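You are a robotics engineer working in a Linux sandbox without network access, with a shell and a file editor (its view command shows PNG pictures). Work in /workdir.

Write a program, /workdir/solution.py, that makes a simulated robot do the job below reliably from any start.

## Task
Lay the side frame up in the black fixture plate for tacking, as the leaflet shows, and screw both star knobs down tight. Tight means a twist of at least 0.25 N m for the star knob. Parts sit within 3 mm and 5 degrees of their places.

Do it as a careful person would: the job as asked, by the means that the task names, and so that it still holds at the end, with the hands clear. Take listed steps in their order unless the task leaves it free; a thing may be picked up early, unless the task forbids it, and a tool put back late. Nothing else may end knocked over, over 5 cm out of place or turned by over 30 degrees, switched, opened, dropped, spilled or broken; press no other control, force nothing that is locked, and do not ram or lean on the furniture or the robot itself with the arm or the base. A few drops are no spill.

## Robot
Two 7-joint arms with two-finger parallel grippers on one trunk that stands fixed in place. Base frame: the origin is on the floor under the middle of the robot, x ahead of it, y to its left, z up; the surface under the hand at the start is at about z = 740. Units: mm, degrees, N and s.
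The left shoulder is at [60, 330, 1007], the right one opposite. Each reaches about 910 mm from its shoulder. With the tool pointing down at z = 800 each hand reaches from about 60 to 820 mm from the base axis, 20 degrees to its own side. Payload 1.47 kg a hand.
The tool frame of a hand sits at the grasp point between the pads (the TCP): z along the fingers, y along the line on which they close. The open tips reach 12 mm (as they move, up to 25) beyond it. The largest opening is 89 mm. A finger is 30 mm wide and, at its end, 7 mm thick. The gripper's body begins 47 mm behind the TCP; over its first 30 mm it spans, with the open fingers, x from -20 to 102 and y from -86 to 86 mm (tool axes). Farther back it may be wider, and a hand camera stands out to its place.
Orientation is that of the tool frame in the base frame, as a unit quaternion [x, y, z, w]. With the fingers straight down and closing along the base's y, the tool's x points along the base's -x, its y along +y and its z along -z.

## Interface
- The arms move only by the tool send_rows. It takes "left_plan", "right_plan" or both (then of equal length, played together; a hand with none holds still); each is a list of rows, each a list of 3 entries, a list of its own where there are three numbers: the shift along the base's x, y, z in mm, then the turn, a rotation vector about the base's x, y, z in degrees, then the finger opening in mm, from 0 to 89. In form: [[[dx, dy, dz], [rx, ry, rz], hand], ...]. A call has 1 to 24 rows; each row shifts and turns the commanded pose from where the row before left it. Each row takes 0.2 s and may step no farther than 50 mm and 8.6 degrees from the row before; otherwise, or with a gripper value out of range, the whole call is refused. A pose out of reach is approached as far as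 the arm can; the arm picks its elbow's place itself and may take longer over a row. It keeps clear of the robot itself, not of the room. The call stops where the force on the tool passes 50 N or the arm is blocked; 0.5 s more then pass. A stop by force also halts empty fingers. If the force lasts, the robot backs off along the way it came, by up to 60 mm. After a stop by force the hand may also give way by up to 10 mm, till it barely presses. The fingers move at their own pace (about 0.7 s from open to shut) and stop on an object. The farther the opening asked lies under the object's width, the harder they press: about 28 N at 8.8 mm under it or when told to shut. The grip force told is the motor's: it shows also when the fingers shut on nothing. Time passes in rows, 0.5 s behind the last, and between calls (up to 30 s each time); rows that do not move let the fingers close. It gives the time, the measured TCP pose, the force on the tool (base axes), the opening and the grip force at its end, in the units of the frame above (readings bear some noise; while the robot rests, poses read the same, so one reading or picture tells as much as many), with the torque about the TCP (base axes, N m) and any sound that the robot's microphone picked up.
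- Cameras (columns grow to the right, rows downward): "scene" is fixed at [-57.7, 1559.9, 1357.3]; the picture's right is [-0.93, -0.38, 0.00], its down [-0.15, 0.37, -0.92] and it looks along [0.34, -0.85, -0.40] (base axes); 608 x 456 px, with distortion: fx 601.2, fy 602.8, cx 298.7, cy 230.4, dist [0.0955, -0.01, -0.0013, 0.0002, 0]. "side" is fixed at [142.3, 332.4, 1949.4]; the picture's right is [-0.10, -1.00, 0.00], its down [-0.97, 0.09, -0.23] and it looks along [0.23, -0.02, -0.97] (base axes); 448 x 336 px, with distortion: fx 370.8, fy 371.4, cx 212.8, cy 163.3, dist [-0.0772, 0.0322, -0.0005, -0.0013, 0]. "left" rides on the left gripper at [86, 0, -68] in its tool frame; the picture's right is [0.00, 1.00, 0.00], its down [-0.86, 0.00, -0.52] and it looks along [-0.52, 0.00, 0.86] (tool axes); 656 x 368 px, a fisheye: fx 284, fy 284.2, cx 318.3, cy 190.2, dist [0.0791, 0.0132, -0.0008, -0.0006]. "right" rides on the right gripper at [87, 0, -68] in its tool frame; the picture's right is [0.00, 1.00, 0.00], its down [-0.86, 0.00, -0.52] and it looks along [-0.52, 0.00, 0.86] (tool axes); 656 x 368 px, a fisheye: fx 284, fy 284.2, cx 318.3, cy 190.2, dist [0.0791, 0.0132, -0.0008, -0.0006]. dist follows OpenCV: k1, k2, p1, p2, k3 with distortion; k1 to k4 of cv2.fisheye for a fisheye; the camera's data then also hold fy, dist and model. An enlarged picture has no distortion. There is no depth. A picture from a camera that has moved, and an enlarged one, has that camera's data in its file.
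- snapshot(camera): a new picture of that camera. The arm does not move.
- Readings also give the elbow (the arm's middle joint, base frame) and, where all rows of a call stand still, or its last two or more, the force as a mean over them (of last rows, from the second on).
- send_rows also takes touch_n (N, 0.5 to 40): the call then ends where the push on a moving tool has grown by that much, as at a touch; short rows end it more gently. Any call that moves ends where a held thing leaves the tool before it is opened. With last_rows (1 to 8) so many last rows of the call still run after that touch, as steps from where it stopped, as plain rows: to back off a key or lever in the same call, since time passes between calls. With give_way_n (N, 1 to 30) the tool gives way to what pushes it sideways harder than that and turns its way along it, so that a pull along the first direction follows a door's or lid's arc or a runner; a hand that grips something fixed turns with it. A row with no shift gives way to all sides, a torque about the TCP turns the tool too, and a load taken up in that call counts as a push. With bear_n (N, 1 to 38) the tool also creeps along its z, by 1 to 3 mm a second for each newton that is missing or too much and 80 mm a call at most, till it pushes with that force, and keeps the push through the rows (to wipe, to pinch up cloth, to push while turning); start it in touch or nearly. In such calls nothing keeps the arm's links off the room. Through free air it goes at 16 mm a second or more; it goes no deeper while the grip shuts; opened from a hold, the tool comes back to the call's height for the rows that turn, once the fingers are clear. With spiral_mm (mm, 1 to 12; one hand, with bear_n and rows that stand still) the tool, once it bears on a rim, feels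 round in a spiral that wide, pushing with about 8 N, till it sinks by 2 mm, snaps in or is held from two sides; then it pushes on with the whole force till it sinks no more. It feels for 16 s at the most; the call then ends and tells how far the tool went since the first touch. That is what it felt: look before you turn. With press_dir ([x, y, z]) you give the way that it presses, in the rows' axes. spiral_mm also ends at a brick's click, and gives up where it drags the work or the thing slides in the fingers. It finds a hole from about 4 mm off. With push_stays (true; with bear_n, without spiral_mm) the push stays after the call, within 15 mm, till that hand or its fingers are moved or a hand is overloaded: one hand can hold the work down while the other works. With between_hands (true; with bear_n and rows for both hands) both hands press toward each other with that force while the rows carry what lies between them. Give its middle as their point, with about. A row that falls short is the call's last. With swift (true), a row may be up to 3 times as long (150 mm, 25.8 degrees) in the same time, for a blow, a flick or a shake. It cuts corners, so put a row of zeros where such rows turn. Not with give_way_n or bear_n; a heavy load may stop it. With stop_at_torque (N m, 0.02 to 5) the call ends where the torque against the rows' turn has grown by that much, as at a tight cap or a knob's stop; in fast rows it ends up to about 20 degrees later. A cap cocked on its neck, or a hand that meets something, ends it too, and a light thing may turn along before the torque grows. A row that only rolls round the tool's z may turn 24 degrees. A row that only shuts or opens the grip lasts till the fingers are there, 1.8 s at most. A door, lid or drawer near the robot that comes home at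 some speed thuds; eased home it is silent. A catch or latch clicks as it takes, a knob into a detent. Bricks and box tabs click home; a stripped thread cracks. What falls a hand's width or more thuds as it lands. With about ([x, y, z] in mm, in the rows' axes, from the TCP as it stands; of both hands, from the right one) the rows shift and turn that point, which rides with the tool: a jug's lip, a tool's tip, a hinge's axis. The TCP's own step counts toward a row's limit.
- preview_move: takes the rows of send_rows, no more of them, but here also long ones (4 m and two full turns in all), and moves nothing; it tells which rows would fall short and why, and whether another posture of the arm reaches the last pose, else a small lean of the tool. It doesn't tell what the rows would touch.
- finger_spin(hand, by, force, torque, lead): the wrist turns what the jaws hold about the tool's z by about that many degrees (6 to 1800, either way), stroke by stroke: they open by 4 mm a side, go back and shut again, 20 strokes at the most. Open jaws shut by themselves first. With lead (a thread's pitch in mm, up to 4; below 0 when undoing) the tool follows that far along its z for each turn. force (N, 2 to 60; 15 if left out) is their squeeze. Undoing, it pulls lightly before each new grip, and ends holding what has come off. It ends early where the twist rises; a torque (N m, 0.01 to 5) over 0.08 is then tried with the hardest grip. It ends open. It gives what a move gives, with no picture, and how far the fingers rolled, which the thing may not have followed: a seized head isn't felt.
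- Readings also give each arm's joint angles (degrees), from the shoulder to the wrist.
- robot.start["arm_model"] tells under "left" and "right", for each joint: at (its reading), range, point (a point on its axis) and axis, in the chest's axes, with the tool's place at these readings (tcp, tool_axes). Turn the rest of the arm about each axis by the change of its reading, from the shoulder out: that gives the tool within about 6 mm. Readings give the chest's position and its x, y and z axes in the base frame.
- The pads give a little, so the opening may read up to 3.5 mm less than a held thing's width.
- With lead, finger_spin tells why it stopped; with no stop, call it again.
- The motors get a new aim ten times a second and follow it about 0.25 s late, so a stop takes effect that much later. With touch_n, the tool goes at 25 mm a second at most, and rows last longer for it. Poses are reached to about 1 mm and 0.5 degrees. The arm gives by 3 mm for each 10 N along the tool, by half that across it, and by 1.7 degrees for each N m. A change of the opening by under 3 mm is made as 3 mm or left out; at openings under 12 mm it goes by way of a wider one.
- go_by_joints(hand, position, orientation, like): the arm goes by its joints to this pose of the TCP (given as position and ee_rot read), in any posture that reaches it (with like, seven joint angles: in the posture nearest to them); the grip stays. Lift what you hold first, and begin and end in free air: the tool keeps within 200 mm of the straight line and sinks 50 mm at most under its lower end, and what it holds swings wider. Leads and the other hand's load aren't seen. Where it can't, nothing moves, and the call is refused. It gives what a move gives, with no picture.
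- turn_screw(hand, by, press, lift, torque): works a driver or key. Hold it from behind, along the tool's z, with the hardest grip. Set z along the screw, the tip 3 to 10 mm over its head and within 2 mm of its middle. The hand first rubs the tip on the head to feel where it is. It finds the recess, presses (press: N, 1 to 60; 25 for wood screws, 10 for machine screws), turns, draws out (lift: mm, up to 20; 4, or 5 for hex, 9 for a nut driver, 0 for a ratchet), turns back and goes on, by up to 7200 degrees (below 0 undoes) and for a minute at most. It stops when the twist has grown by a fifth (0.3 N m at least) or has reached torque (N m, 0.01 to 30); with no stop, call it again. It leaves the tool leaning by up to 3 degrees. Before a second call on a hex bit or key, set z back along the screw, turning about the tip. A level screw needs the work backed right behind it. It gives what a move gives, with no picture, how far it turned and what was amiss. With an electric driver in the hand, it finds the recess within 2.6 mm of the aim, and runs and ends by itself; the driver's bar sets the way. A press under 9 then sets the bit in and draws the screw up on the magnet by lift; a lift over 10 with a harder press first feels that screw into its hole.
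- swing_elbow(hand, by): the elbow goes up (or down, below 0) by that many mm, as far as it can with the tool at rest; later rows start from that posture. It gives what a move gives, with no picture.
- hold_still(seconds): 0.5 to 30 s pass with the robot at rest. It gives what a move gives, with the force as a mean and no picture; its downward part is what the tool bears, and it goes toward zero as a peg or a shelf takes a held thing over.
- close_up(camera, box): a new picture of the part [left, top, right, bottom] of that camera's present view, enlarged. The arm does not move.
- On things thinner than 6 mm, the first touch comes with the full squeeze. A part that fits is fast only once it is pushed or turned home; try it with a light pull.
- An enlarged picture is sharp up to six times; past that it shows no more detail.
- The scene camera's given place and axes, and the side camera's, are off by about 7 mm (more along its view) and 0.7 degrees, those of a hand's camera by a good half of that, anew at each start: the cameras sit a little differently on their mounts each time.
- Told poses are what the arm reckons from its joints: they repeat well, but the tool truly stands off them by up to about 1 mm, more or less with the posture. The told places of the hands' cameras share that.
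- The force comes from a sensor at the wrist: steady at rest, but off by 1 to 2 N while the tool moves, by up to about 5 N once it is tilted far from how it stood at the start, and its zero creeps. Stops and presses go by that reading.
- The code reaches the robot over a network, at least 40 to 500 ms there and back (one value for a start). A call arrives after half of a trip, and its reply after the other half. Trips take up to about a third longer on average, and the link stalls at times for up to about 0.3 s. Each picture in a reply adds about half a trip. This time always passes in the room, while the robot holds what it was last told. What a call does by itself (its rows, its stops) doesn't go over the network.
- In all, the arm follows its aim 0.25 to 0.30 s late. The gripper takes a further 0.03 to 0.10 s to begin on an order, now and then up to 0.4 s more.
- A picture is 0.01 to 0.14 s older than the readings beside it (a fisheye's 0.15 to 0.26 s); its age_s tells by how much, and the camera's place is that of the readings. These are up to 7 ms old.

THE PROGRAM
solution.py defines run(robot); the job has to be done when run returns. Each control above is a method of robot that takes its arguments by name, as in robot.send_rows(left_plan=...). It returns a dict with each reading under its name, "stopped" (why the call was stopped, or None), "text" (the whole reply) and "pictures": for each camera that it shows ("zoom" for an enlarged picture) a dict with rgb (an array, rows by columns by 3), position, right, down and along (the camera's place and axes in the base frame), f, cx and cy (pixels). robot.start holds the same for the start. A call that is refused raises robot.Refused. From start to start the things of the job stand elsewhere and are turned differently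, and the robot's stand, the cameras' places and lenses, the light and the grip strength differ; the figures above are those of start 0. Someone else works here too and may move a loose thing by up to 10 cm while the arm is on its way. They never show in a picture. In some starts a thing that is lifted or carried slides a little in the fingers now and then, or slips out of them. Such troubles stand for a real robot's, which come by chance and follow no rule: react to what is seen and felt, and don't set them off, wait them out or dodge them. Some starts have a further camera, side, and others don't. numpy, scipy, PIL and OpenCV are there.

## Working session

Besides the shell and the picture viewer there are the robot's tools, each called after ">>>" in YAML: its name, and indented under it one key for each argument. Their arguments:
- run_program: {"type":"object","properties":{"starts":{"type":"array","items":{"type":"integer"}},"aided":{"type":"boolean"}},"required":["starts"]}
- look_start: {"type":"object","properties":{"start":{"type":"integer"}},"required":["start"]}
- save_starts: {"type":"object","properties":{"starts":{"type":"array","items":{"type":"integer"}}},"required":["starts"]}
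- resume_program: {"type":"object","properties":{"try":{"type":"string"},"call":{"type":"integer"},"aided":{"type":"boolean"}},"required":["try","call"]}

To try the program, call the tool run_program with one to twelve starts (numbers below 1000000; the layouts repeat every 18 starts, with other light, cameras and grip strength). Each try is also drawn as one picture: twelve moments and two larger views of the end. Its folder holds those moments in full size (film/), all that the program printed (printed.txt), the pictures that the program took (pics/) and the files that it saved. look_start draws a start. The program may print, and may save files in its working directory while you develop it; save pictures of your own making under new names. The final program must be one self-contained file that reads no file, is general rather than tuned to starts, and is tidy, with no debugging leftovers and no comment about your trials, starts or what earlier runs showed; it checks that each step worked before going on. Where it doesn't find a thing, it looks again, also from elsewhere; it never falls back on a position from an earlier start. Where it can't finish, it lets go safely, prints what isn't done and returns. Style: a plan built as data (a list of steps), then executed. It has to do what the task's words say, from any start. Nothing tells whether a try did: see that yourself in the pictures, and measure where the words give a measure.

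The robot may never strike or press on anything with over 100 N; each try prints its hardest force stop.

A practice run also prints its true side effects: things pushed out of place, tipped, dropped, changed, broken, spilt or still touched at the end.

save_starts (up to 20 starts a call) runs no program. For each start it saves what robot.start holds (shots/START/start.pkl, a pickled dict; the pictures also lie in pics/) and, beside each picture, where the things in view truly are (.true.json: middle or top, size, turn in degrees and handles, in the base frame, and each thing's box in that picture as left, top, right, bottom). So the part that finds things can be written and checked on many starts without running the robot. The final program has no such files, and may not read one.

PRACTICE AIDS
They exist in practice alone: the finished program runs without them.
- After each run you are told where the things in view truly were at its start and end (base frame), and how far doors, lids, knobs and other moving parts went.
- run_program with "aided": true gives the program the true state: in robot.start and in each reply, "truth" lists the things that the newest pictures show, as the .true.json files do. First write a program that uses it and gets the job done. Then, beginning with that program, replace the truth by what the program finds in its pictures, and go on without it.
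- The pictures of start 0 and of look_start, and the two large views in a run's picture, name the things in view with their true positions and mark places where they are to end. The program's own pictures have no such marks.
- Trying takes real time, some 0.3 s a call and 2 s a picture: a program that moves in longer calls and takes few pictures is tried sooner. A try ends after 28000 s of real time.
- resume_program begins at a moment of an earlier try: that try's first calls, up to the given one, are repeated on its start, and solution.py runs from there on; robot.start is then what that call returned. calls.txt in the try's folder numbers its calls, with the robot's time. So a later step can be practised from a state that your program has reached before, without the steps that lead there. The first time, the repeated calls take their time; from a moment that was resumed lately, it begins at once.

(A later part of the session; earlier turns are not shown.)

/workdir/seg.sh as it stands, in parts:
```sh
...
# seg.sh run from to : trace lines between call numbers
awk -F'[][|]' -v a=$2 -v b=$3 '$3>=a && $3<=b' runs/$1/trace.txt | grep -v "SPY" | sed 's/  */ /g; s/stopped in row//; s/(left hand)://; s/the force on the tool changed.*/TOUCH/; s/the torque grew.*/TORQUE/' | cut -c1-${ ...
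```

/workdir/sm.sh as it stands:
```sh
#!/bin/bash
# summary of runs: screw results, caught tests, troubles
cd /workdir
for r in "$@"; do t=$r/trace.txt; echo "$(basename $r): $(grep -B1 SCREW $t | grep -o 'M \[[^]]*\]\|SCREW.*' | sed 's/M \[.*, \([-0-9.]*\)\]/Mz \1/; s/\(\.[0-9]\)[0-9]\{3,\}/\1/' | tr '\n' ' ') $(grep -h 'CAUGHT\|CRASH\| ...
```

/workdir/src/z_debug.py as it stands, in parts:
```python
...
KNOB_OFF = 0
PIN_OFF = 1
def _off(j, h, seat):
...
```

>>> run_program:
  starts: [117,118,119,120,121,122]
  aided: true

```text
start 117: the program ran to its end; ended at 1410 s after 702 calls; force stops 0; side effects: none; picture: runs/030_start117/film.png
truly, at the start (base frame, mm): locating pin middle [685.0, -74.0, 782.0], turned -112.0 degrees; corner gusset middle [324.0, 416.0, 751.0], turned 110.0 degrees; locating pin middle [655.0, -262.0, 782.0], turned 173.0 degrees; corner gusset middle [452.0, 417.0, 751.0], turned 25.0 degrees; locating pin middle [665.0, 48.0, 782.0], turned -159.0 degrees; corner gusset middle [595.0, 411.0, 751.0], turned 105.0 degrees; locating pin middle [660.0, -153.0, 782.0], turned -48.0 degrees; corner gusset middle [321.0, 198.0, 751.0], turned -33.0 degrees; short cross tube middle [358.0, -52.0, 760.0], turned 103.0 degrees; short cross tube middle [339.0, -179.0, 760.0], turned -23.0 degrees; short cross tube middle [346.0, -320.0, 760.0], turned -149.0 degrees; drilled rail middle [420.0, 534.0, 760.0], turned -5.0 degrees; clamp bar middle [444.0, -140.0, 747.0], turned -82.0 degrees; thrust collar middle [261.0, 312.0, 746.0], turned -172.0 degrees; drilled rail middle [607.0, 665.0, 760.0], turned 178.0 degrees; clamp bar middle [520.0, -208.0, 747.0], turned -84.0 degrees
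truly, at the end (base frame, mm): locating pin middle [585.0, 10.0, 789.0], turned -105.0 degrees; corner gusset middle [445.0, 270.0, 824.0], turned 90.0 degrees; locating pin middle [425.0, 10.0, 789.0], turned -161.0 degrees; corner gusset middle [566.0, 269.0, 824.0], turned 0.0 degrees; locating pin middle [585.0, 290.0, 789.0], turned -137.0 degrees; corner gusset middle [444.0, 30.0, 824.0], turned 179.0 degrees; locating pin middle [425.0, 290.0, 789.0], turned 13.0 degrees; corner gusset middle [565.0, 29.0, 824.0], turned -90.0 degrees; short cross tube middle [504.0, 10.0, 793.0], turned 180.0 degrees; short cross tube middle [506.0, 290.0, 793.0], turned 0.0 degrees; short cross tube middle [504.0, 150.0, 793.0], turned 0.0 degrees; drilled rail middle [424.0, 150.0, 793.0], turned -90.0 degrees; clamp bar middle [504.0, 212.0, 820.0], turned 0.0 degrees; thrust collar middle [506.0, 88.0, 833.0], turned 158.0 degrees; drilled rail middle [585.0, 149.0, 793.0], turned 90.0 degrees; clamp bar middle [505.0, 87.0, 820.0], turned 0.0 degrees

start 118: the program ran to its end; ended at 1386 s after 668 calls; force stops 0; side effects: none; picture: runs/030_start118/film.png
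truly, at the start (base frame, mm): locating pin middle [421.0, -11.0, 782.0], turned 36.0 degrees; corner gusset middle [264.0, 480.0, 751.0], turned -91.0 degrees; locating pin middle [212.0, -148.0, 782.0], turned 69.0 degrees; corner gusset middle [419.0, 434.0, 751.0], turned 7.0 degrees; locating pin middle [589.0, -4.0, 782.0], turned 25.0 degrees; corner gusset middle [550.0, 460.0, 751.0], turned 126.0 degrees; locating pin middle [654.0, -102.0, 782.0], turned 53.0 degrees; corner gusset middle [289.0, 234.0, 751.0], turned 10.0 degrees; short cross tube middle [269.0, -35.0, 760.0], turned -176.0 degrees; short cross tube middle [312.0, -113.0, 760.0], turned -6.0 degrees; short cross tube middle [366.0, -213.0, 760.0], turned -8.0 degrees; drilled rail middle [430.0, 592.0, 760.0], turned -10.0 degrees; clamp bar middle [377.0, -291.0, 747.0], turned -168.0 degrees; thrust collar middle [281.0, 148.0, 746.0], turned -109.0 degrees; drilled rail middle [377.0, 726.0, 760.0], turned -14.0 degrees; clamp bar middle [479.0, -140.0, 747.0], turned -90.0 degrees
truly, at the end (base frame, mm): locating pin middle [535.0, 340.0, 789.0], turned 77.0 degrees; corner gusset middle [396.0, 79.0, 824.0], turned 180.0 degrees; locating pin middle [375.0, 340.0, 789.0], turned 139.0 degrees; corner gusset middle [515.0, 320.0, 824.0], turned 0.0 degrees; locating pin middle [535.0, 60.0, 789.0], turned 21.0 degrees; corner gusset middle [515.0, 79.0, 824.0], turned -90.0 degrees; locating pin middle [375.0, 60.0, 789.0], turned 49.0 degrees; corner gusset middle [395.0, 320.0, 824.0], turned 90.0 degrees; short cross tube middle [455.0, 60.0, 793.0], turned 180.0 degrees; short cross tube middle [456.0, 200.0, 793.0], turned 0.0 degrees; short cross tube middle [455.0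, 340.0, 793.0], turned 0.0 degrees; drilled rail middle [536.0, 200.0, 793.0], turned -90.0 degrees; clamp bar middle [455.0, 261.0, 820.0], turned 180.0 degrees; thrust collar middle [455.0, 138.0, 833.0], turned -108.0 degrees; drilled rail middle [375.0, 199.0, 793.0], turned -90.0 degrees; clamp bar middle [455.0, 137.0, 820.0], turned 0.0 degrees

start 119: the program ran to its end; ended at 1280 s after 644 calls; force stops 0; side effects: none; picture: runs/030_start119/film.png
truly, at the start (base frame, mm): locating pin middle [350.0, -265.0, 782.0], turned 64.0 degrees; corner gusset middle [294.0, 447.0, 751.0], turned 178.0 degrees; locating pin middle [603.0, -29.0, 782.0], turned 31.0 degrees; corner gusset middle [428.0, 438.0, 751.0], turned -117.0 degrees; locating pin middle [623.0, -102.0, 782.0], turned -84.0 degrees; corner gusset middle [676.0, 329.0, 751.0], turned -94.0 degrees; locating pin middle [584.0, 40.0, 782.0], turned 17.0 degrees; corner gusset middle [258.0, 114.0, 751.0], turned -5.0 degrees; short cross tube middle [304.0, -111.0, 760.0], turned 4.0 degrees; short cross tube middle [315.0, -177.0, 760.0], turned -6.0 degrees; short cross tube middle [349.0, -378.0, 760.0], turned 115.0 degrees; drilled rail middle [395.0, 536.0, 760.0], turned 3.0 degrees; clamp bar middle [636.0, -333.0, 747.0], turned 169.0 degrees; thrust collar middle [256.0, 272.0, 746.0], turned -1.0 degrees; drilled rail middle [383.0, 655.0, 760.0], turned -169.0 degrees; clamp bar middle [440.0, -240.0, 747.0], turned -86.0 degrees
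truly, at the end (base frame, mm): locating pin middle [535.0, 10.0, 789.0], turned 99.0 degrees; corner gusset middle [394.0, 270.0, 824.0], turned 90.0 degrees; locating pin middle [535.0, 290.0, 789.0], turned 61.0 degrees; corner gusset middle [515.0, 31.0, 824.0], turned -90.0 degrees; locating pin middle [375.0, 10.0, 789.0], turned -105.0 degrees; corner gusset middle [394.0, 31.0, 824.0], turned 180.0 degrees; locating pin middle [375.0, 290.0, 789.0], turned 35.0 degrees; corner gusset middle [515.0, 270.0, 824.0], turned 0.0 degrees; short cross tube middle [455.0, 151.0, 793.0], turned 0.0 degrees; short cross tube middle [456.0, 290.0, 793.0], turned 0.0 degrees; short cross tube middle [456.0, 11.0, 793.0], turned 180.0 degrees; drilled rail middle [536.0, 150.0, 793.0], turned -90.0 degrees; clamp bar middle [455.0, 89.0, 820.0], turned -180.0 degrees; thrust collar middle [454.0, 88.0, 833.0], turned -31.0 degrees; drilled rail middle [374.0, 151.0, 793.0], turned 90.0 degrees; clamp bar middle [455.0, 213.0, 820.0], turned 0.0 degrees

start 120: the program ran to its end; ended at 1428 s after 701 calls; force stops 0; side effects: none; picture: runs/030_start120/film.png
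truly, at the start (base frame, mm): locating pin middle [704.0, 256.0, 782.0], turned -69.0 degrees; corner gusset middle [360.0, 464.0, 751.0], turned 162.0 degrees; locating pin middle [704.0, 53.0, 782.0], turned -3.0 degrees; corner gusset middle [481.0, 454.0, 751.0], turned 120.0 degrees; locating pin middle [761.0, -243.0, 782.0], turned 15.0 degrees; corner gusset middle [607.0, 446.0, 751.0], turned -64.0 degrees; locating pin middle [826.0, -22.0, 782.0], turned -82.0 degrees; corner gusset middle [381.0, 194.0, 751.0], turned 142.0 degrees; short cross tube middle [412.0, -47.0, 760.0], turned -2.0 degrees; short cross tube middle [388.0, -124.0, 760.0], turned -15.0 degrees; short cross tube middle [402.0, -281.0, 760.0], turned 66.0 degrees; drilled rail middle [470.0, 555.0, 760.0], turned 0.0 degrees; clamp bar middle [515.0, -117.0, 747.0], turned -83.0 degrees; thrust collar middle [428.0, 64.0, 746.0], turned 13.0 degrees; drilled rail middle [517.0, 668.0, 760.0], turned 7.0 degrees; clamp bar middle [572.0, -347.0, 747.0], turned -32.0 degrees
truly, at the end (base frame, mm): locating pin middle [635.0, 60.0, 789.0], turned -82.0 degrees; corner gusset middle [495.0, 80.0, 824.0], turned 180.0 degrees; locating pin middle [635.0, 340.0, 789.0], turned 20.0 degrees; corner gusset middle [495.0, 320.0, 824.0], turned 90.0 degrees; locating pin middle [475.0, 60.0, 789.0], turned 45.0 degrees; corner gusset middle [615.0, 320.0, 824.0], turned 0.0 degrees; locating pin middle [475.0, 340.0, 789.0], turned -45.0 degrees; corner gusset middle [615.0, 80.0, 824.0], turned -90.0 degrees; short cross tube middle [556.0, 200.0, 793.0], turned 0.0 degrees; short cross tube middle [555.0, 340.0, 793.0], turned 0.0 degrees; short cross tube middle [555.0, 60.0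, 793.0], turned -180.0 degrees; drilled rail middle [635.0, 199.0, 793.0], turned -90.0 degrees; clamp bar middle [555.0, 262.0, 820.0], turned 0.0 degrees; thrust collar middle [555.0, 137.0, 833.0], turned 28.0 degrees; drilled rail middle [474.0, 199.0, 793.0], turned -90.0 degrees; clamp bar middle [556.0, 137.0, 820.0], turned 0.0 degrees

start 121: the program ran to its end; ended at 1288 s after 652 calls; force stops 0; side effects: none; picture: runs/030_start121/film.png
truly, at the start (base frame, mm): locating pin middle [523.0, 80.0, 782.0], turned -74.0 degrees; corner gusset middle [333.0, 574.0, 751.0], turned -10.0 degrees; locating pin middle [694.0, -58.0, 782.0], turned 56.0 degrees; corner gusset middle [498.0, 526.0, 751.0], turned 7.0 degrees; locating pin middle [522.0, -67.0, 782.0], turned 57.0 degrees; corner gusset middle [740.0, 497.0, 751.0], turned -72.0 degrees; locating pin middle [793.0, -76.0, 782.0], turned -111.0 degrees; corner gusset middle [365.0, 221.0, 751.0], turned -47.0 degrees; short cross tube middle [404.0, 38.0, 760.0], turned 11.0 degrees; short cross tube middle [392.0, -44.0, 760.0], turned -3.0 degrees; short cross tube middle [393.0, -123.0, 760.0], turned 8.0 degrees; drilled rail middle [529.0, 670.0, 760.0], turned -2.0 degrees; clamp bar middle [455.0, -209.0, 747.0], turned -4.0 degrees; thrust collar middle [365.0, 426.0, 746.0], turned -86.0 degrees; drilled rail middle [471.0, 760.0, 760.0], turned -7.0 degrees; clamp bar middle [581.0, -30.0, 747.0], turned -90.0 degrees
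truly, at the end (base frame, mm): locating pin middle [635.0, 440.0, 789.0], turned -29.0 degrees; corner gusset middle [495.0, 420.0, 824.0], turned 90.0 degrees; locating pin middle [475.0, 440.0, 789.0], turned 105.0 degrees; corner gusset middle [495.0, 180.0, 824.0], turned -180.0 degrees; locating pin middle [635.0, 160.0, 789.0], turned 90.0 degrees; corner gusset middle [615.0, 181.0, 824.0], turned -90.0 degrees; locating pin middle [474.0, 160.0, 789.0], turned -75.0 degrees; corner gusset middle [615.0, 420.0, 824.0], turned 0.0 degrees; short cross tube middle [556.0, 300.0, 793.0], turned 0.0 degrees; short cross tube middle [555.0, 440.0, 793.0], turned 0.0 degrees; short cross tube middle [555.0, 160.0, 793.0], turned 0.0 degrees; drilled rail middle [636.0, 300.0, 793.0], turned -90.0 degrees; clamp bar middle [556.0, 362.0, 820.0], turned 0.0 degrees; thrust collar middle [555.0, 238.0, 833.0], turned -116.0 degrees; drilled rail middle [475.0, 299.0, 793.0], turned -90.0 degrees; clamp bar middle [555.0, 238.0, 820.0], turned 0.0 degrees

start 122: the program ran to its end; ended at 1436 s after 768 calls; force stops 0; side effects: none; picture: runs/030_start122/film.png
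truly, at the start (base frame, mm): locating pin middle [683.0, 130.0, 782.0], turned -82.0 degrees; corner gusset middle [384.0, 347.0, 751.0], turned -93.0 degrees; locating pin middle [533.0, -349.0, 782.0], turned -30.0 degrees; corner gusset middle [509.0, 351.0, 751.0], turned 124.0 degrees; locating pin middle [684.0, -215.0, 782.0], turned -120.0 degrees; corner gusset middle [644.0, 359.0, 751.0], turned 106.0 degrees; locating pin middle [786.0, -266.0, 782.0], turned -53.0 degrees; corner gusset middle [356.0, 93.0, 751.0], turned -24.0 degrees; short cross tube middle [392.0, -136.0, 760.0], turned 9.0 degrees; short cross tube middle [395.0, -439.0, 760.0], turned -6.0 degrees; short cross tube middle [436.0, -331.0, 760.0], turned -69.0 degrees; drilled rail middle [491.0, 466.0, 760.0], turned -3.0 degrees; clamp bar middle [514.0, -217.0, 747.0], turned -86.0 degrees; thrust collar middle [369.0, 270.0, 746.0], turned 68.0 degrees; drilled rail middle [681.0, 574.0, 760.0], turned 13.0 degrees; clamp bar middle [579.0, -225.0, 747.0], turned -87.0 degrees
truly, at the end (base frame, mm): locating pin middle [635.0, 240.0, 789.0], turned -63.0 degrees; corner gusset middle [615.0, -20.0, 824.0], turned -90.0 degrees; locating pin middle [635.0, -40.0, 789.0], turned 0.0 degrees; corner gusset middle [496.0, -20.0, 824.0], turned -180.0 degrees; locating pin middle [475.0, 240.0, 789.0], turned -75.0 degrees; corner gusset middle [496.0, 221.0, 824.0], turned 90.0 degrees; locating pin middle [475.0, -40.0, 789.0], turned -20.0 degrees; corner gusset middle [616.0, 220.0, 824.0], turned 0.0 degrees; short cross tube middle [556.0, 240.0, 793.0], turned 0.0 degrees; short cross tube middle [555.0, -40.0, 793.0], turned 0.0 degrees; short cross tube middle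 [556.0, 100.0, 793.0], turned 0.0 degrees; drilled rail middle [475.0, 100.0, 793.0], turned -90.0 degrees; clamp bar middle [556.0, 162.0, 820.0], turned 0.0 degrees; thrust collar middle [555.0, 38.0, 833.0], turned 52.0 degrees; drilled rail middle [636.0, 100.0, 793.0], turned -90.0 degrees; clamp bar middle [556.0, 38.0, 820.0], turned 0.0 degrees
```

```bash
cd /workdir; ./sm.sh runs/030* | cut -c1-130; cat runs/030*/printed.txt; for r in runs/030*; do echo $r; grep -h "OFFSET pin\|LOWER pin\|CAUGHT True" $r/trace.txt | sed 's/  */ /g; s/.*OFFSET pin/\nOFF/; s/.*LOWER pin \(.\)[a-z]* off \[ *\([^ ]*\) \([^ ]*\) \([^ ]*\) .*/\1(\2,\3,\4)/; s/.*CAUGHT True/caught/' | tr '\n' ' ' | sed 's/ OFF/\nOFF/g'; echo; done
```

```text
030_start117: Mz -0.1 SCREW 51 -1.0 Mz -0.28 SCREW 40 1.7  [171|80] CAUGHT False [185|89] CAUGHT False [197|97] CAUGHT False [210|
030_start118: Mz -0.22 SCREW 54 0.0 Mz -0.27 SCREW 49 -1.8  [174|73] CAUGHT False [186|80] CAUGHT False [237|106] CAUGHT False [25
030_start119: Mz -0.21 SCREW 52 -0.0 Mz -0.36 SCREW 50 -1.1  [157|72] CAUGHT False [216|105] CAUGHT False [226|111] CAUGHT False [
030_start120: Mz -0.34 SCREW 51 -0.8 Mz -0.36 SCREW 44 1.4  [155|68] CAUGHT False [165|74] CAUGHT False [175|80] CAUGHT False [189
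030_start121: Mz -0.23 SCREW 42 1.5 Mz -0.22 SCREW 48 -1.3  [154|68] CAUGHT True [201|93] CAUGHT False [210|99] CAUGHT False [221|
030_start122: Mz -0.16 SCREW 48 0.5 Mz -0.25 SCREW 53 -1.2  [144|66] CAUGHT False [157|75] CAUGHT False [169|83] CAUGHT False [179
runs/030_start117

OFF [-2.02 -1.39 0. ] 20.124571207822815 F(-0.23,0.25,40.42) F(2.03,-0.04,40.43) F(-2.98,-0.14,40.72) F(0.6,2.77,40.72) caught T(-2.02,-2.28,19.64) 
OFF [-0. -0. 0.] 0.0 T(0.16,-0.08,-0.5) 
OFF [3.8 1.1 0. ] 16.656621955775638 F(0.18,0.8,36.15) F(2.13,-0.21,36.85) F(-3.89,1.75,36.56) F(0.85,2.47,37.25) F(-1.96,-1.57,36.56) F(0.86,-0.57,35.97) F(-2.31,3.02,36.16) caught T(4.19,1.03,15.37) 
OFF [0. 0. 0.] 0.0 F(-1.64,0.29,21.1) T(1.67,0.93,-0.4) 
runs/030_start118

OFF [-2.54 0.68 0. ] 0.0 F(-1.36,-0.17,20.83) F(1.31,-0.04,20.09) T(-3.51,-0.3,0.01) 
OFF [ 3.2 -0.27 0. ] 21.181441129594184 F(0.82,-0.47,41.88) caught T(2.24,-0.87,21.08) 
OFF [ 3.91 -0.15 0. ] 0.0 F(-0.39,0.03,21.2) T(2.58,-0.14,-0.01) 
OFF [ 2.97 -0.67 0. ] 15.098905635362708 F(-0.88,-0.79,35.8) caught T(2.76,-0.93,15.) 
runs/030_start119

OFF [1.63 0.19 0. ] 0.0 F(-2.03,0.38,20.89) T(2.08,0.57,-0.3) 
OFF [-1.54 -0.07 0. ] 21.375639950054442 F(-0.69,-1.09,41.58) F(2.09,-0.75,42.18) caught T(-2.66,0.39,21.27) 
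OFF [-3.14 0.21 0. ] 0.0 T(-1.89,0.53,0.32) 
OFF [ 2.36 -0.3 0. ] 0.0 F(0.4,0.21,19.3) T(2.13,0.08,0.1) 
runs/030_start120

OFF [ 2.89 -1.43 0. ] 16.754962700141913 F(-1.12,-0.31,37.75) F(1.08,-0.09,37.95) F(-2.62,0.01,37.85) F(-0.02,1.72,37.25) F(-1.82,-1.79,37.55) caught T(1.23,-1.26,16.94) 
OFF [ 2.25 -1.06 0. ] 15.704617553251776 F(0.63,-0.02,35.52) caught T(1.63,-1.48,15.62) 
OFF [ 0. -0. 0.] 21.16843890725581 caught T(-0.03,0.71,21.39) 
OFF [2.75 0.43 0. ] 0.0 F(-0.45,-0.17,20.7) F(2.87,-0.12,21.6) F(-3.01,-0.88,21.) F(0.88,1.74,21.5) F(-2.21,-1.1,22.1) F(1.28,-1.27,21.1) F(-1.08,1.57,21.7) T(3.96,1.61,0.3) 
runs/030_start121

OFF [ 0. -0. 0.] 20.179754975121917 caught T(-0.59,0.4,20.18) 
OFF [-3.89 -0.01 0. ] 20.116210037659556 F(-0.12,0.43,40.82) F(1.84,-0.3,41.1) F(-2.01,-0.1,40.7) F(0.01,1.71,41.11) F(-2.16,-2.18,40.01) F(0.03,-1.73,40.63) F(-2.22,1.99,40.81) F(3.04,-0.65,40.33) caught T(-4.85,-0.03,19.79) 
OFF [ 0. -0. 0.] 0.0 T(-0.56,0.21,0.01) 
OFF [-0. -0. 0.] 0.0 T(0.27,0.5,0.49) 
runs/030_start122

OFF [ 2.37 -1.35 0. ] 18.661626428850536 F(0.29,-0.11,38.17) F(1.56,0.71,39.16) F(-3.69,0.23,39.76) F(-0.16,1.82,39.18) F(-0.45,-0.8,37.07) caught T(0.62,-1.16,20.05) 
OFF [3.99 0.33 0. ] 0.0 F(-0.06,-0.28,21.62) F(2.56,0.55,18.48) F(-2.69,0.53,21.31) F(0.35,1.27,21.49) F(-2.17,-1.32,20.69) F(-0.06,-1.4,20.88) F(-2.92,1.85,20.98) T(3.86,-0.13,0.11) 
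OFF [ 2.93 -0.21 0. ] 20.28238735802561 F(-0.17,0.13,40.98) caught T(2.29,-0.82,20.18) 
OFF [-3.57 0.61 0. ] 20.396205603941702 F(-0.72,0.41,40.43) F(2.49,0.99,41.59) F(-3.21,-0.34,41.08) F(0.07,1.02,41.78) F(-1.61,-1.96,41.29) F(-0.16,-2.23,41.43) F(-1.48,2.49,40.11) F(4.74,0.18,40.68) caught T(-5.36,0.45,20.) 
```

```bash
cd /workdir; sed -i 's/^PIN_OFF = 1/PIN_OFF = 0/' src/z_debug.py; n=$(grep -m1 SCREW runs/030_start117/trace.txt | awk -F'[][|]' '{print $3}'); ./seg.sh 030_start117 $((n-9)) $n 170; sed -n 60,117p src/a_geom.py; cat src/d_kin.py; sed -n 110,240p src/h_plan.py
```

```text
[1237|623] . l [505.4 211.6 864.9 60.7 0.1] J [ 11 6 4 128 -1 46 -104] F [2.8, -1.5, -6.7] M [-0.11, -0.35, 0.02] gap 37.7 
[1240|624] . l [505.6 211.9 863.9 60.7 0.7] J [ 11 7 4 127 -1 47 -104] F [-0.2, -0.2, -0.5] M [0.03, -0.02, -0.03] gap 52.2 
[1243|625] . l [505.5 212.6 866.8 -59.2 0.5] J [ 23 6 -8 128 1 46 135] F [-0.1, -0.3, -0.5] M [0.01, -0.02, -0.03] gap 52.2 
[1244|626] . l [505.5 212.7 866.8 -59.5 0.4] J [ 23 6 -8 128 1 46 135] F [0.1, 0.2, -0.5] M [-0.04, 0.01, -0.03] gap 52.2 
[1245|627] . l [505.4 212.6 866.8 -59.5 0.1] J [ 22 6 -8 127 1 47 134] F [0.0, -0.1, -0.5] M [0.0, -0.01, -0.03] gap 52.2 
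[1246|628] . l [505.8 211.6 866.9 -59. 0.1] J [ 23 6 -8 127 1 47 135] F [0.2, 0.2, -0.4] M [-0.03, 0.03, -0.03] gap 52.2 
[1247|629] . l [506. 211.8 867. -58.9 0.1] J [ 23 6 -8 127 1 47 135] F [0.4, 0.3, -0.1] M [-0.01, 0.01, 0.0] gap 37.7 
[1253|630] . l [505.5 212.4 866.2 109.6 0.2] J [ 11 6 4 128 -1 46 -55] F [1.3, 3.2, -0.8] M [-0.09, 0.01, 0.33] gap 37.7 
[1255|631] . l [505.5 211.6 866.1 75.6 0.1] J [ 9 6 6 128 -1 46 -89] F [0.3, 2.0, -0.4] M [0.04, -0.06, -0.51] gap 37.7  5  TORQUE
[1256|632] . l [505.5 211.5 866.1 75.3 0.2] J [ 9 6 6 128 -1 46 -89] F [0.4, 1.2, 0.1] M [0.19, 0.52, -0.1] gap 37.7  3  TORQUE
[1256|632] SCREW 51 -1.0019999999999527
    return Rotation.from_matrix(matrix[:3, :3]).as_rotvec(degrees=True)


def apply(pose, points):
    return np.asarray(points, float) @ pose[:3, :3].T + pose[:3, 3]


def apply_each(poses, points):
    return points @ np.swapaxes(poses[:, :3, :3], 1, 2) + poses[:, None, :3, 3]


def raised(pose, height):
    return frame(z=height) @ pose


def between(start, goal, share):
    step = inverse(start) @ goal
    return start @ nudge(share * np.r_[step[:3, 3], turn_of(step)])


def heading(pose):
    """The turn about the vertical, read from the pose's y axis."""
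    return np.degrees(np.arctan2(-pose[0, 1], pose[1, 1]))


def lean(pose):
    """The angle between the pose's z axis and the vertical, up or down."""
    return np.degrees(np.arccos(min(1.0, abs(pose[2, 2]))))


def wrap(angle, period=360.0):
    return (angle + period / 2) % period - period / 2


def apart(a, b):
    """The level distance between two poses."""
    return np.linalg.norm(a[:2, 3] - b[:2, 3])


def within(outline, point):
    """How far the point lies inside the outline."""
    return cv2.pointPolygonTest(outline.astype(np.float32), (float(point[0]), float(point[1])), True)


def distance(a, b):
    """How far two poses differ, with a degree counted as two millimetres."""
    return np.linalg.norm(np.r_[a[:3, 3] - b[:3, 3], 2 * turn_of(inverse(a) @ b)])


inverse = np.linalg.inv
UP = np.array([0, 0, 1.0])
DOWN = frame(pitch=180)


def pointing_down(x, y, z, yaw, tilt=0.0):
    """A tool pose; a positive tilt lifts the camera and turns its view downward."""
    return frame(x, y, z, yaw) @ DOWN @ frame(pitch=tilt)

# ---------------------------------------------------------------- arms

class Chain:
    """An arm's kinematics, solved with the elbow straight up."""
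    WRIST = np.array([0, 0, -247.0])
    NEAREST, FARTHEST = 212.0, 722.0

    def __init__(self, start, side):
        model = start["arm_model"][side]
        chest = frame(*start["chest position"])
        self.at = np.array(model["at"])
        self.points = apply(chest, model["point"])
        self.axes = np.array(model["axis"]) / np.linalg.norm(model["axis"], axis=1)[:, None]
        self.limits = np.array(model["range"]) + [[10, -10], [5, -5], [10, -10], [33, -9],
                                                  [60, -60], [105, -50], [17, -17]]
        self.tool = frame(*apply(chest, model["tcp"]))
        self.tool[:3, :3] = Rotation.from_matrix(np.transpose(model["tool_axes"])).as_matrix()
        self.shoulder = self.points[0]
        self.sense = 1 if side == "left" else -1

    def forward(self, joints):
        """The tool's pose and the Jacobian (mm and radians)."""
        turns = Rotation.from_rotvec(self.axes * (joints - self.at)[:, None], degrees=True).as_matrix()
        rot, shift, axes, points = np.eye(3), np.zeros(3), [], []
        for turn, axis, point in zip(turns, self.axes, self.points):
            axes.append(rot @ axis)
            points.append(rot @ point + shift)
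            rot = rot @ turn
            shift = points[-1] - rot @ point
        pose = frame(*(rot @ self.tool[:3, 3] + shift))
        pose[:3, :3] = rot @ self.tool[:3, :3]
        return pose, np.c_[np.cross(axes, pose[:3, 3] - points), axes].T

    def polar(self, point):
        """Bearing and level distance from the shoulder."""
        x, y = point[:2] - self.shoulder[:2]
        return np.degrees(np.arctan2(y, x)), np.hypot(x, y)

    def around(self, bearing, radius):
        return self.shoulder[:2] + radius * frame(yaw=bearing)[:2, 0]

    def roll_for(self, pose):
        """About the last joint's angle at this pose."""
        return wrap(self.sense * (heading(pose) - self.polar(apply(pose, self.WRIST))[0]) - 180)

    def headroom(self, pose):
        """How far the tool can rise from this pose; below 0 if the pose is out of reach."""
        wrist = apply(pose, self.WRIST)
        radius = self.polar(wrist)[1]
        if not self.NEAREST <= radius <= self.FARTHEST:
            return -1
        height, span = wrist[2] - self.shoulder[2], np.sqrt(self.FARTHEST ** 2 - radius ** 2)
        return span - height if height > -span else -1

    def solve(self, pose):
        """Joint angles that reach the pose well within their ranges, or None."""
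        if self.headroom(pose) < 0:
            return None
        joints = np.array([-self.sense * self.polar(apply(pose, self.WRIST))[0], 0, 0, 110, 0, 60, self.roll_for(pose)])
        free = [0, 1, 3, 4, 5, 6]
        scale = np.array([1, 1, 1, 300, 300, 300.0])
        for _ in range(25):
            now, jacobian = self.forward(joints)
            error = np.r_[pose[:3, 3] - now[:3, 3], np.radians(turn_of(pose @ inverse(now)))] * scale
            if np.linalg.norm(error) < 0.5:
                within = (joints >= self.limits[:, 0]) & (joints <= self.limits[:, 1])
                return joints if within.all() else None
            jacobian = jacobian[:, free] * scale[:, None]
            step = np.degrees(np.linalg.solve(jacobian.T @ jacobian + 50 * np.eye(6), jacobian.T @ error))
            joints[free] += step * min(1, 25 / max(np.abs(step).max(), 1e-9))
        return None

    def arc(self, start, goal, roll, pull, step):
        """Poses that take the wrist round the shoulder, turning the way the last joint allows."""
        ends = np.array([self.polar(apply(pose, self.WRIST)) for pose in (start, goal)])
        swing, stretch = ends[1] - ends[0]
        expected = swing + self.sense * (self.roll_for(goal) - roll)
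        yaw = expected + wrap(heading(goal) - heading(start) - expected)
        tip = turn_of(inverse(frame(yaw=yaw) @ start) @ goal)
        length = np.linalg.norm([np.radians(swing) * ends[:, 1].max(), abs(stretch) + np.pi * abs(pull),
                                 goal[2, 3] - start[2, 3], 4 * np.linalg.norm(tip), 5.9 * yaw])
        poses = []
        for t in np.linspace(0, 1, int(length / step) + 2):
            pose = frame(yaw=yaw * t) @ start @ nudge(np.r_[0, 0, 0, tip * t])
            wrist = self.around(*ends[0] + [swing * t, stretch * t - pull * np.sin(np.pi * t)])
            pose[:2, 3] += wrist - apply(pose, self.WRIST)[:2]
            pose[2, 3] = start[2, 3] + (goal[2, 3] - start[2, 3]) * t
            poses.append(pose)
        return poses


PLAN = ([Step(PINS, frame(80 * x, 140 * y, 7)) for x, y in CORNERS]
        + [Step(RAILS, frame(x, 0, 33, 90)) for x in (80, -80)]
        + [Step(TUBES, frame(0, y, 33)) for y in SEATS]
        + [Step(GUSSETS, frame(80 * x, 140 * y, 73, np.degrees(np.arctan2(-y, -x)))) for x, y in CORNERS]
        + [Step(BARS, frame(0, y, 73)) for y in STUDS]
        + [Step(COLLARS, frame(0, y, 87)) for y in STUDS]
        + [Step(KNOBS, frame(0, y, 109), travel=10) for y in STUDS])
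# The gussets can still swing on their pins, so they are looked over once more at the end.
LOOK_OVER = [step for step in PLAN if step.part is GUSSETS]
# Large parts are looked for first, so that their ends and corners are not taken for small ones.
STOCK = {part: sum(step.part is part for step in PLAN) for part in (RAILS, TUBES, GUSSETS, BARS, COLLARS, KNOBS, PINS)}


# ---------------------------------------------------------------- ways to take and lay a part

CROWDING = {-1: np.inf, 0: 40, 1.5: 14, 3: 5, 6: 1.5, 9: 0, 21: 0}  # the cost of a margin round the fingers
AWKWARD = 22  # the cost from which a detour may pay
DETOUR = 14
DRAG = 120


@dataclass
class Move:
    """One way to take a thing and bring it to a seat."""
    cost: float
    hand: Hand
    thing: Thing
    part: Part                # None if the thing is not gripped, but dragged
    reach: np.ndarray         # the tool's pose in the thing's frame, as it lies
    grip: np.ndarray          # the same, once it is held
    opening: float
    seat: np.ndarray          # the thing's pose when it is let go; for a mere pick, relative to what it stands on
    release: float = 0.0
    step: Step = None         # the step that it completes, unless it only sets the thing aside


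def cheapest(moves):
    return min(filter(None, moves), key=lambda move: move.cost, default=None)


def cost_of(move):
    return move.cost if move else np.inf


def finger_room(part, tool, relief):
    """The cost of opening and shutting the fingers at this pose, and the opening to use."""
    return min((extra + CROWDING[relief.room(apply(tool, hand_cloud(part.width, part.width + play)))],
                part.width + play) for extra, play in ((0, 11), (4, 6)))


def alike(shape, pose):
    """All the poses in which the thing would look the same."""
    return [pose @ frame(yaw=yaw) for yaw in np.arange(0, 360, shape.period or 15)]


def backed_off(tool):
    """The pose just above the tool's from which it can come down without moving across the pads."""
    way = UP - tool[2, 1] * tool[:3, 1]
    return frame(*25 * way / way[2]) @ tool


def can_work_at(hand, tool, relief):
    """Whether the hand reaches this pose, and can open wide above it."""
    lift = relief.lift(apply(tool, hand_cloud(Hand.WIDE)))
    return lift < 130 < hand.chain.headroom(tool) and hand.chain.solve(tool) is not None


def picks(hand, thing, relief, centred=False):
    """The ways for this hand to take the thing, the cheapest first."""
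    shape, moves = thing.shape, []
    parts = [part for part in PINCHES if part.shape is shape] if thing.tipped else [HANDLING[shape]]
    grips = [(part, cost + extra, reach, grip, rest) for part in parts for cost, grip, rest in part.grips
             for extra, reach in part.reaches(grip)
             if not (centred and lean(grip) + apart(grip, np.eye(4)) > 1)]
    for (part, cost, reach, grip, rest), turn in product(grips, alike(shape, np.eye(4))):
        tool = thing.pose @ turn @ reach
        if tool[2, 2] < -0.52 and abs(tool[2, 1]) < 0.45 and hand.chain.headroom(tool) > 130:
            crowding, opening = finger_room(part, tool, relief)
            cost += crowding + abs(hand.chain.roll_for(tool)) / 100
            cost += thing.tipped * (lean(tool) / 8 + 30 * abs(tool[2, 1]))
            cost += DETOUR * sum(distance(tool, snag) < 35 for snag in hand.snags)
            moves.append(Move(cost, hand, thing, part, turn @ reach, grip, opening, rest))
    return (move for move in sorted(moves, key=cost_of)
            if move.cost < np.inf and can_work_at(hand, thing.pose @ move.reach, relief))


def best_move(hand, thing, places, relief, step=None):
    """The cheapest way for this hand to bring the thing to one of the places, or None."""
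    to_screw, chain, best = bool(step and step.travel), hand.chain, None
    for pick in islice(picks(hand, thing, relief, to_screw), 400):
        if pick.cost >= cost_of(best):
            break
        roll = 130 * chain.sense if to_screw else chain.roll_for(thing.pose @ pick.reach)
        for place in places:
            seat = place @ pick.seat
            tool = seat @ pick.grip
            cost = pick.cost + abs(chain.roll_for(tool) - roll) / (10 if to_screw else 150)
            if not step:  # a part that stays tipped is best taken up again if it points across the arm
                cost += apart(seat, thing.pose) / 100 + 30 * abs(seat[:2, 2] @ unit(seat[:2, 3] - chain.shoulder[:2]))
            if cost < cost_of(best) and chain.headroom(tool) > 130:
                crowding, release = finger_room(pick.part, tool, relief)
                if cost + crowding < cost_of(best) and can_work_at(hand, tool, relief):
                    best = replace(pick, cost=cost + crowding, seat=seat, release=release, step=step)
    return best


def drags(hand, thing, relief, opening=6):
    """Ways to slide the thing off with the fingertips on top of it, the shortest first."""
    body, (x, y, _) = apply(thing.pose, thing.shape.points), apply(thing.pose, thing.shape.middle)
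    z = body[np.argsort(np.linalg.norm(body[:, :2] - [x, y], axis=1))[:16], 2].max()

    def is_free(tool):
        return relief.room(apply(tool, hand_cloud(opening))) >= 0

    tools = [pointing_down(x, y, z, yaw, tilt) @ frame(15 * np.sign(tilt), 0, -fingertip(opening))
             for tilt, yaw in product((0, 15, -15, 30, -30), range(0, 360, 15))]
    tools = [tool for tool in tools if is_free(tool) and can_work_at(hand, tool, relief)]
    for length, way in product((30, 55, 90, 140), range(0, 360, 15)):
        shifts = [frame(*along * frame(yaw=way)[:2, 0]) for along in range(5, length + 1, 5)]
        seat = shifts[-1] @ thing.pose
        if within(relief.outline, seat[:3, 3]) > 50 and all(
                np.all(relief.height(apply(shift, body)) < body[:, 2] + 3) for shift in shifts):
            for tool in sorted(tools, key=lambda tool: abs(wrap(heading(tool) - way, 180)) + lean(tool)):
                if all(is_free(shift @ tool) for shift in shifts) and can_work_at(hand, shifts[-1] @ tool, relief):
                    reach = inverse(thing.pose) @ tool
                    yield Move(DRAG + length / 10, hand, thing, None, reach, reach, opening, seat)
                    break
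```

```bash
cd /workdir; cat src/f_tipped.py; ./build.sh final; awk 'length>120{print FILENAME": "FNR": "length}' src/[a-y]*.py; python3 -m pyflakes solution.py 2>&1 | head; python3 -m pycodestyle --max-line-length=120 solution.py 2>&1 | head
```

```text
# ---------------------------------------------------------------- parts that have fallen

def strangeness(view, things, outline, colour):
    """How much each pixel looks like an unknown thing of this colour; NaN where that cannot be told."""
    unsure, other, bench = range(3)
    expected = np.full(view.clear.shape, unsure, np.uint8)
    view.paint(expected, np.c_[outline, np.full(len(outline), BENCH)], bench)
    solids = [pair for thing in things for pair in zip(thing.solids, thing.shape.tints)]
    for solid, tint in sorted(solids, key=lambda pair: pair[0][:, 2].max()):
        view.paint(expected, solid, unsure)
        if tint not in (colour, "any"):
            view.paint(expected, solid[solid[:, 2] > solid[:, 2].max() - 3], other)
    expected = cv2.erode(expected, np.ones((7, 7), np.uint8))
    off_green = (1 - view.mask("green")) * (1 if colour == "dark" else 0.7 * view.mask("lit"))
    mask = np.maximum(view.mask(colour), off_green * (expected == bench))
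    return np.where((expected != unsure) & (view.clear > 0), mask, np.nan).astype(np.float32)


def blurred(mask, size):
    known = ~np.isnan(mask)
    total, weight = (cv2.GaussianBlur(image, (0, 0), size) for image in (np.nan_to_num(mask), np.float32(known)))
    return np.where(known, total / np.maximum(weight, 0.5), np.nan)


def look_up(view, image, points):
    column, row = np.moveaxis(np.clip(view.project(points) + 0.5, 0, len(image) - 1).astype(int), -1, 0)
    return image[row, column]


def strange_points(views, masks, relief, centre, reach):
    """Points just above the known things round the centre, and how strange all the views find them."""
    steps = np.arange(-reach, reach, 4.0)
    points = np.array(np.meshgrid(centre[0] + steps, centre[1] + steps, np.arange(5, 50, 10.0))).reshape(3, -1).T
    points[:, 2] += relief.height(points)
    values = np.array([look_up(view, blurred(mask, 3), points) for view, mask in zip(views, masks)])
    return points, np.nansum(values, axis=0) / np.maximum(np.sum(values >= 0, axis=0), 0.7 * len(views))


def outline_match(views, masks, shape, poses, depth):
    """For each pose, how much of its lines the pictures bear out at this depth, and how long they are."""
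    points, stretches, fronts, backs = np.moveaxis(shape.lines, 1, 0)
    borne, length = np.zeros((2, len(poses)))
    for view, mask in zip(views, masks):
        p, e, rays = shape.drawing(apply_each(inverse(poses), view.pose[None, :3, 3])[:, 0])
        across = np.cross(stretches[e], rays)
        outward = depth * unit(across) * np.sign(np.sum(across * (fronts + backs)[e], axis=1, keepdims=True))
        sides = apply_each(poses[p], np.stack([points[e] - outward, points[e] + outward], axis=1))
        image = np.dstack([blurred(mask, 0.6 * depth * view.scale(poses[0])), view.tone, view.clear])
        values = look_up(view, image, sides)
        step, weight = values[:, 0] - values[:, 1], np.linalg.norm(across, axis=1) * values[:, :, 4].min(axis=1)
        contrast = 1 - 30 / (30 + np.linalg.norm(step[:, 1:4], axis=1))
        parting = np.where(shape.owners[e] < 0, 0.6 * contrast, np.nan_to_num(step[:, 0]))
        borne += np.bincount(p, (parting + contrast) / 2 * weight, len(poses))
        length += np.bincount(p, weight, len(poses))
    return borne, length


def fit_any_pose(views, masks, shape, relief, centre):
    """The pose in which a thing of this shape best explains the masks, and how sure that is (0 to 1).

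    Random poses through the strange points are bred on, with ever smaller changes. A pose
    counts for less if the thing would sag to some side before it met a support.
    """
    random, middle = np.random.default_rng(), frame(*shape.middle)
    body = random.permutation(shape.points)[:150]
    arms = np.linalg.norm(np.cross(np.eye(3)[:, None], body - shape.middle), axis=2).max(axis=1)

    def judged(poses, depth):
        points = apply_each(poses, body)
        gaps = points[..., 2] - relief.height(points) + 1
        lifts = np.maximum(-gaps.min(axis=1), 0)
        sides = (points - apply_each(poses, shape.middle[None]))[..., :2] @ disc(1, count=8).T > -4
        sag = np.where(sides, gaps[..., None], 100).min(axis=1).max(axis=1) + lifts
        poses[:, 2, 3] += lifts
        borne, length = outline_match(views, masks, shape, poses, depth)
        return borne * (1 - 0.3 * ramp(sag, 2 + depth, 15 + 4 * depth)) - length * 0.3 / max(depth / 2, 1)

    seeds, strange = strange_points(views, masks, relief, centre, arms.max() + 40)
    weights = strange.astype(float) ** 6 + 1e-12
    poses = np.tile(np.eye(4), (20000, 1, 1))
    poses[:, :3, :3] = Rotation.from_quat(random.normal(size=(len(poses), 4))).as_matrix()
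    heights = np.ptp(apply_each(poses, shape.corners)[..., 2], axis=1)
    poses = poses[np.argsort(heights - random.exponential(25, len(poses)))[:4000]]
    poses[:, :3, 3] = (random.choice(seeds, len(poses), p=weights / weights.sum())
                       - apply_each(poses, random.choice(body, (len(poses), 1)))[:, 0])
    poses = poses[np.argsort(-judged(poses, 5))[:24]]
    for depth in np.geomspace(6, 0.9, 30):
        changes = random.normal(size=(len(poses) * 40, 6)) * depth * np.r_[1.5, 1.5, 1.5, np.degrees(2 / arms)]
        changes *= random.random(changes.shape) < 0.5
        changes[::40] = 0
        brood = np.repeat(poses, 40, axis=0) @ middle @ nudge(changes) @ inverse(middle)
        scores = judged(brood, depth).reshape(-1, 40)
        best = np.argsort(-scores.max(axis=1))[:max(6, len(poses) - 1)]
        poses = brood[40 * best + scores.argmax(axis=1)[best]]
    borne, length = outline_match(views, masks, shape, poses[:1], 1.5)
    poses = [poses[0] @ middle @ frame(roll=roll) @ inverse(middle) for roll in shape.rolls]
    return max(poses, key=lambda pose: pose[2, 2]), borne[0] / max(length[0], 1)
1877 /workdir/solution.py
python3.13: No module named pyflakes
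python3.13: No module named pycodestyle
```

```bash
cd /workdir; for r in runs/030* runs/029*; do grep -B3 SCREW $r/trace.txt | grep -v "^--" | sed 's/  */ /g; s/.*\] \. . \[ *\([^ ]*\) \([^ ]*\) \([^ ]*\) \([^ ]*\) .* M \[.*, \([-0-9.]*\)\] gap \([0-9.]*\) *\(stopped in row [0-9]*\)\?.*/(z\3 yaw\4 Mz\5 \7)/; s/stopped in row /r/; s/.*SCREW.*/\n/' | tr '\n' ' ' | sed 's/   /\n/g'; done
```

```text
(z866.2 yaw109.6 Mz0.33 ) (z866.1 yaw75.6 Mz-0.51 r5) (z866.1 yaw75.3 Mz-0.1 r3)
(z869.2 yaw-58.9 Mz-0.02 ) (z869. yaw-103.5 Mz-0.3 r7) (z868.9 yaw-104. Mz-0.28 r3)
(z867.4 yaw109.7 Mz0.34 ) (z867.3 yaw77.5 Mz-0.43 r5) (z867.2 yaw77.4 Mz-0.22 r3)
(z865.1 yaw109. Mz0.19 ) (z865.3 yaw93. Mz-0.5 r4) (z865.3 yaw92.6 Mz-0.27 r3)
(z868. yaw-59.3 Mz0.02 ) (z867.1 yaw126.9 Mz-0.37 r23) (z867.1 yaw126.4 Mz-0.21 r3)
(z866. yaw109.4 Mz0.33 ) (z866. yaw96.5 Mz-0.45 r2) (z866. yaw96. Mz-0.36 r3)
(z866.8 yaw-58.3 Mz0.01 ) (z866.3 yaw-168.4 Mz-0.33 r15) (z866.3 yaw-169. Mz-0.34 r3)
(z868.8 yaw108.9 Mz0.23 ) (z868.7 yaw74.2 Mz-0.42 r5) (z868.6 yaw73.7 Mz-0.36 r2)
(z868.9 yaw108.7 Mz0.33 ) (z868.7 yaw83. Mz-0.32 r4) (z868.7 yaw82.5 Mz-0.23 r2)
(z865.8 yaw110. Mz0.17 ) (z865.8 yaw67. Mz-0.35 r6) (z865.8 yaw66.5 Mz-0.22 r3)
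(z867.9 yaw109.6 Mz0.39 ) (z867.7 yaw81.4 Mz-0.44 r4) (z867.7 yaw81. Mz-0.16 r3)
(z866.6 yaw-118.4 Mz0.03 ) (z866. yaw77.7 Mz-0.31 r21) (z865.9 yaw77.1 Mz-0.25 r3)
(z865.7 yaw109. Mz0.22 ) (z865.4 yaw77.8 Mz-0.51 r5) (z865.4 yaw77.5 Mz-0.13 r3)
(z865.5 yaw108.6 Mz0.05 ) (z865.5 yaw78.7 Mz-0.43 r5) (z865.5 yaw78. Mz-0.35 r3)
(z867. yaw-58.5 Mz-0.01 ) (z866.7 yaw-148.2 Mz-0.2 r12) (z866.7 yaw-148.8 Mz-0.04 r3)
(z866.9 yaw109.7 Mz0.19 ) (z866.7 yaw77.4 Mz-0.34 r5) (z866.7 yaw76.9 Mz-0.25 r3)
(z869.4 yaw-59.1 Mz-0.02 ) (z869.1 yaw-117.3 Mz-0.24 r8) (z869. yaw-118. Mz-0.19 r3)
(z867.2 yaw109.3 Mz0.19 ) (z867.2 yaw78.3 Mz-0.48 r5) (z867.2 yaw77.8 Mz-0.3 r3)
(z865.5 yaw108.7 Mz0.3 ) (z865.4 yaw66.9 Mz-0.25 r6) (z865.3 yaw67. Mz-0.23 r2)
(z865.7 yaw-58.4 Mz-0.01 ) (z865.3 yaw-154.7 Mz-0.29 r13) (z865.3 yaw-155.3 Mz-0.25 r3)
(z869.2 yaw109.4 Mz0.36 ) (z869. yaw80.8 Mz-0.49 r4) (z869. yaw80.2 Mz-0.42 r3)
(z868.1 yaw-59. Mz0.03 ) (z867.6 yaw-159.4 Mz-0.29 r14) (z867.6 yaw-159.9 Mz-0.11 r2)
(z869.3 yaw110. Mz0.28 ) (z869. yaw82.5 Mz-0.31 r4) (z868.9 yaw81.8 Mz-0.36 r3)
(z867. yaw-59. Mz-0.11 ) (z866.9 yaw-75.2 Mz-0.24 r3) (z866.8 yaw-75.6 Mz-0.25 r2)
```

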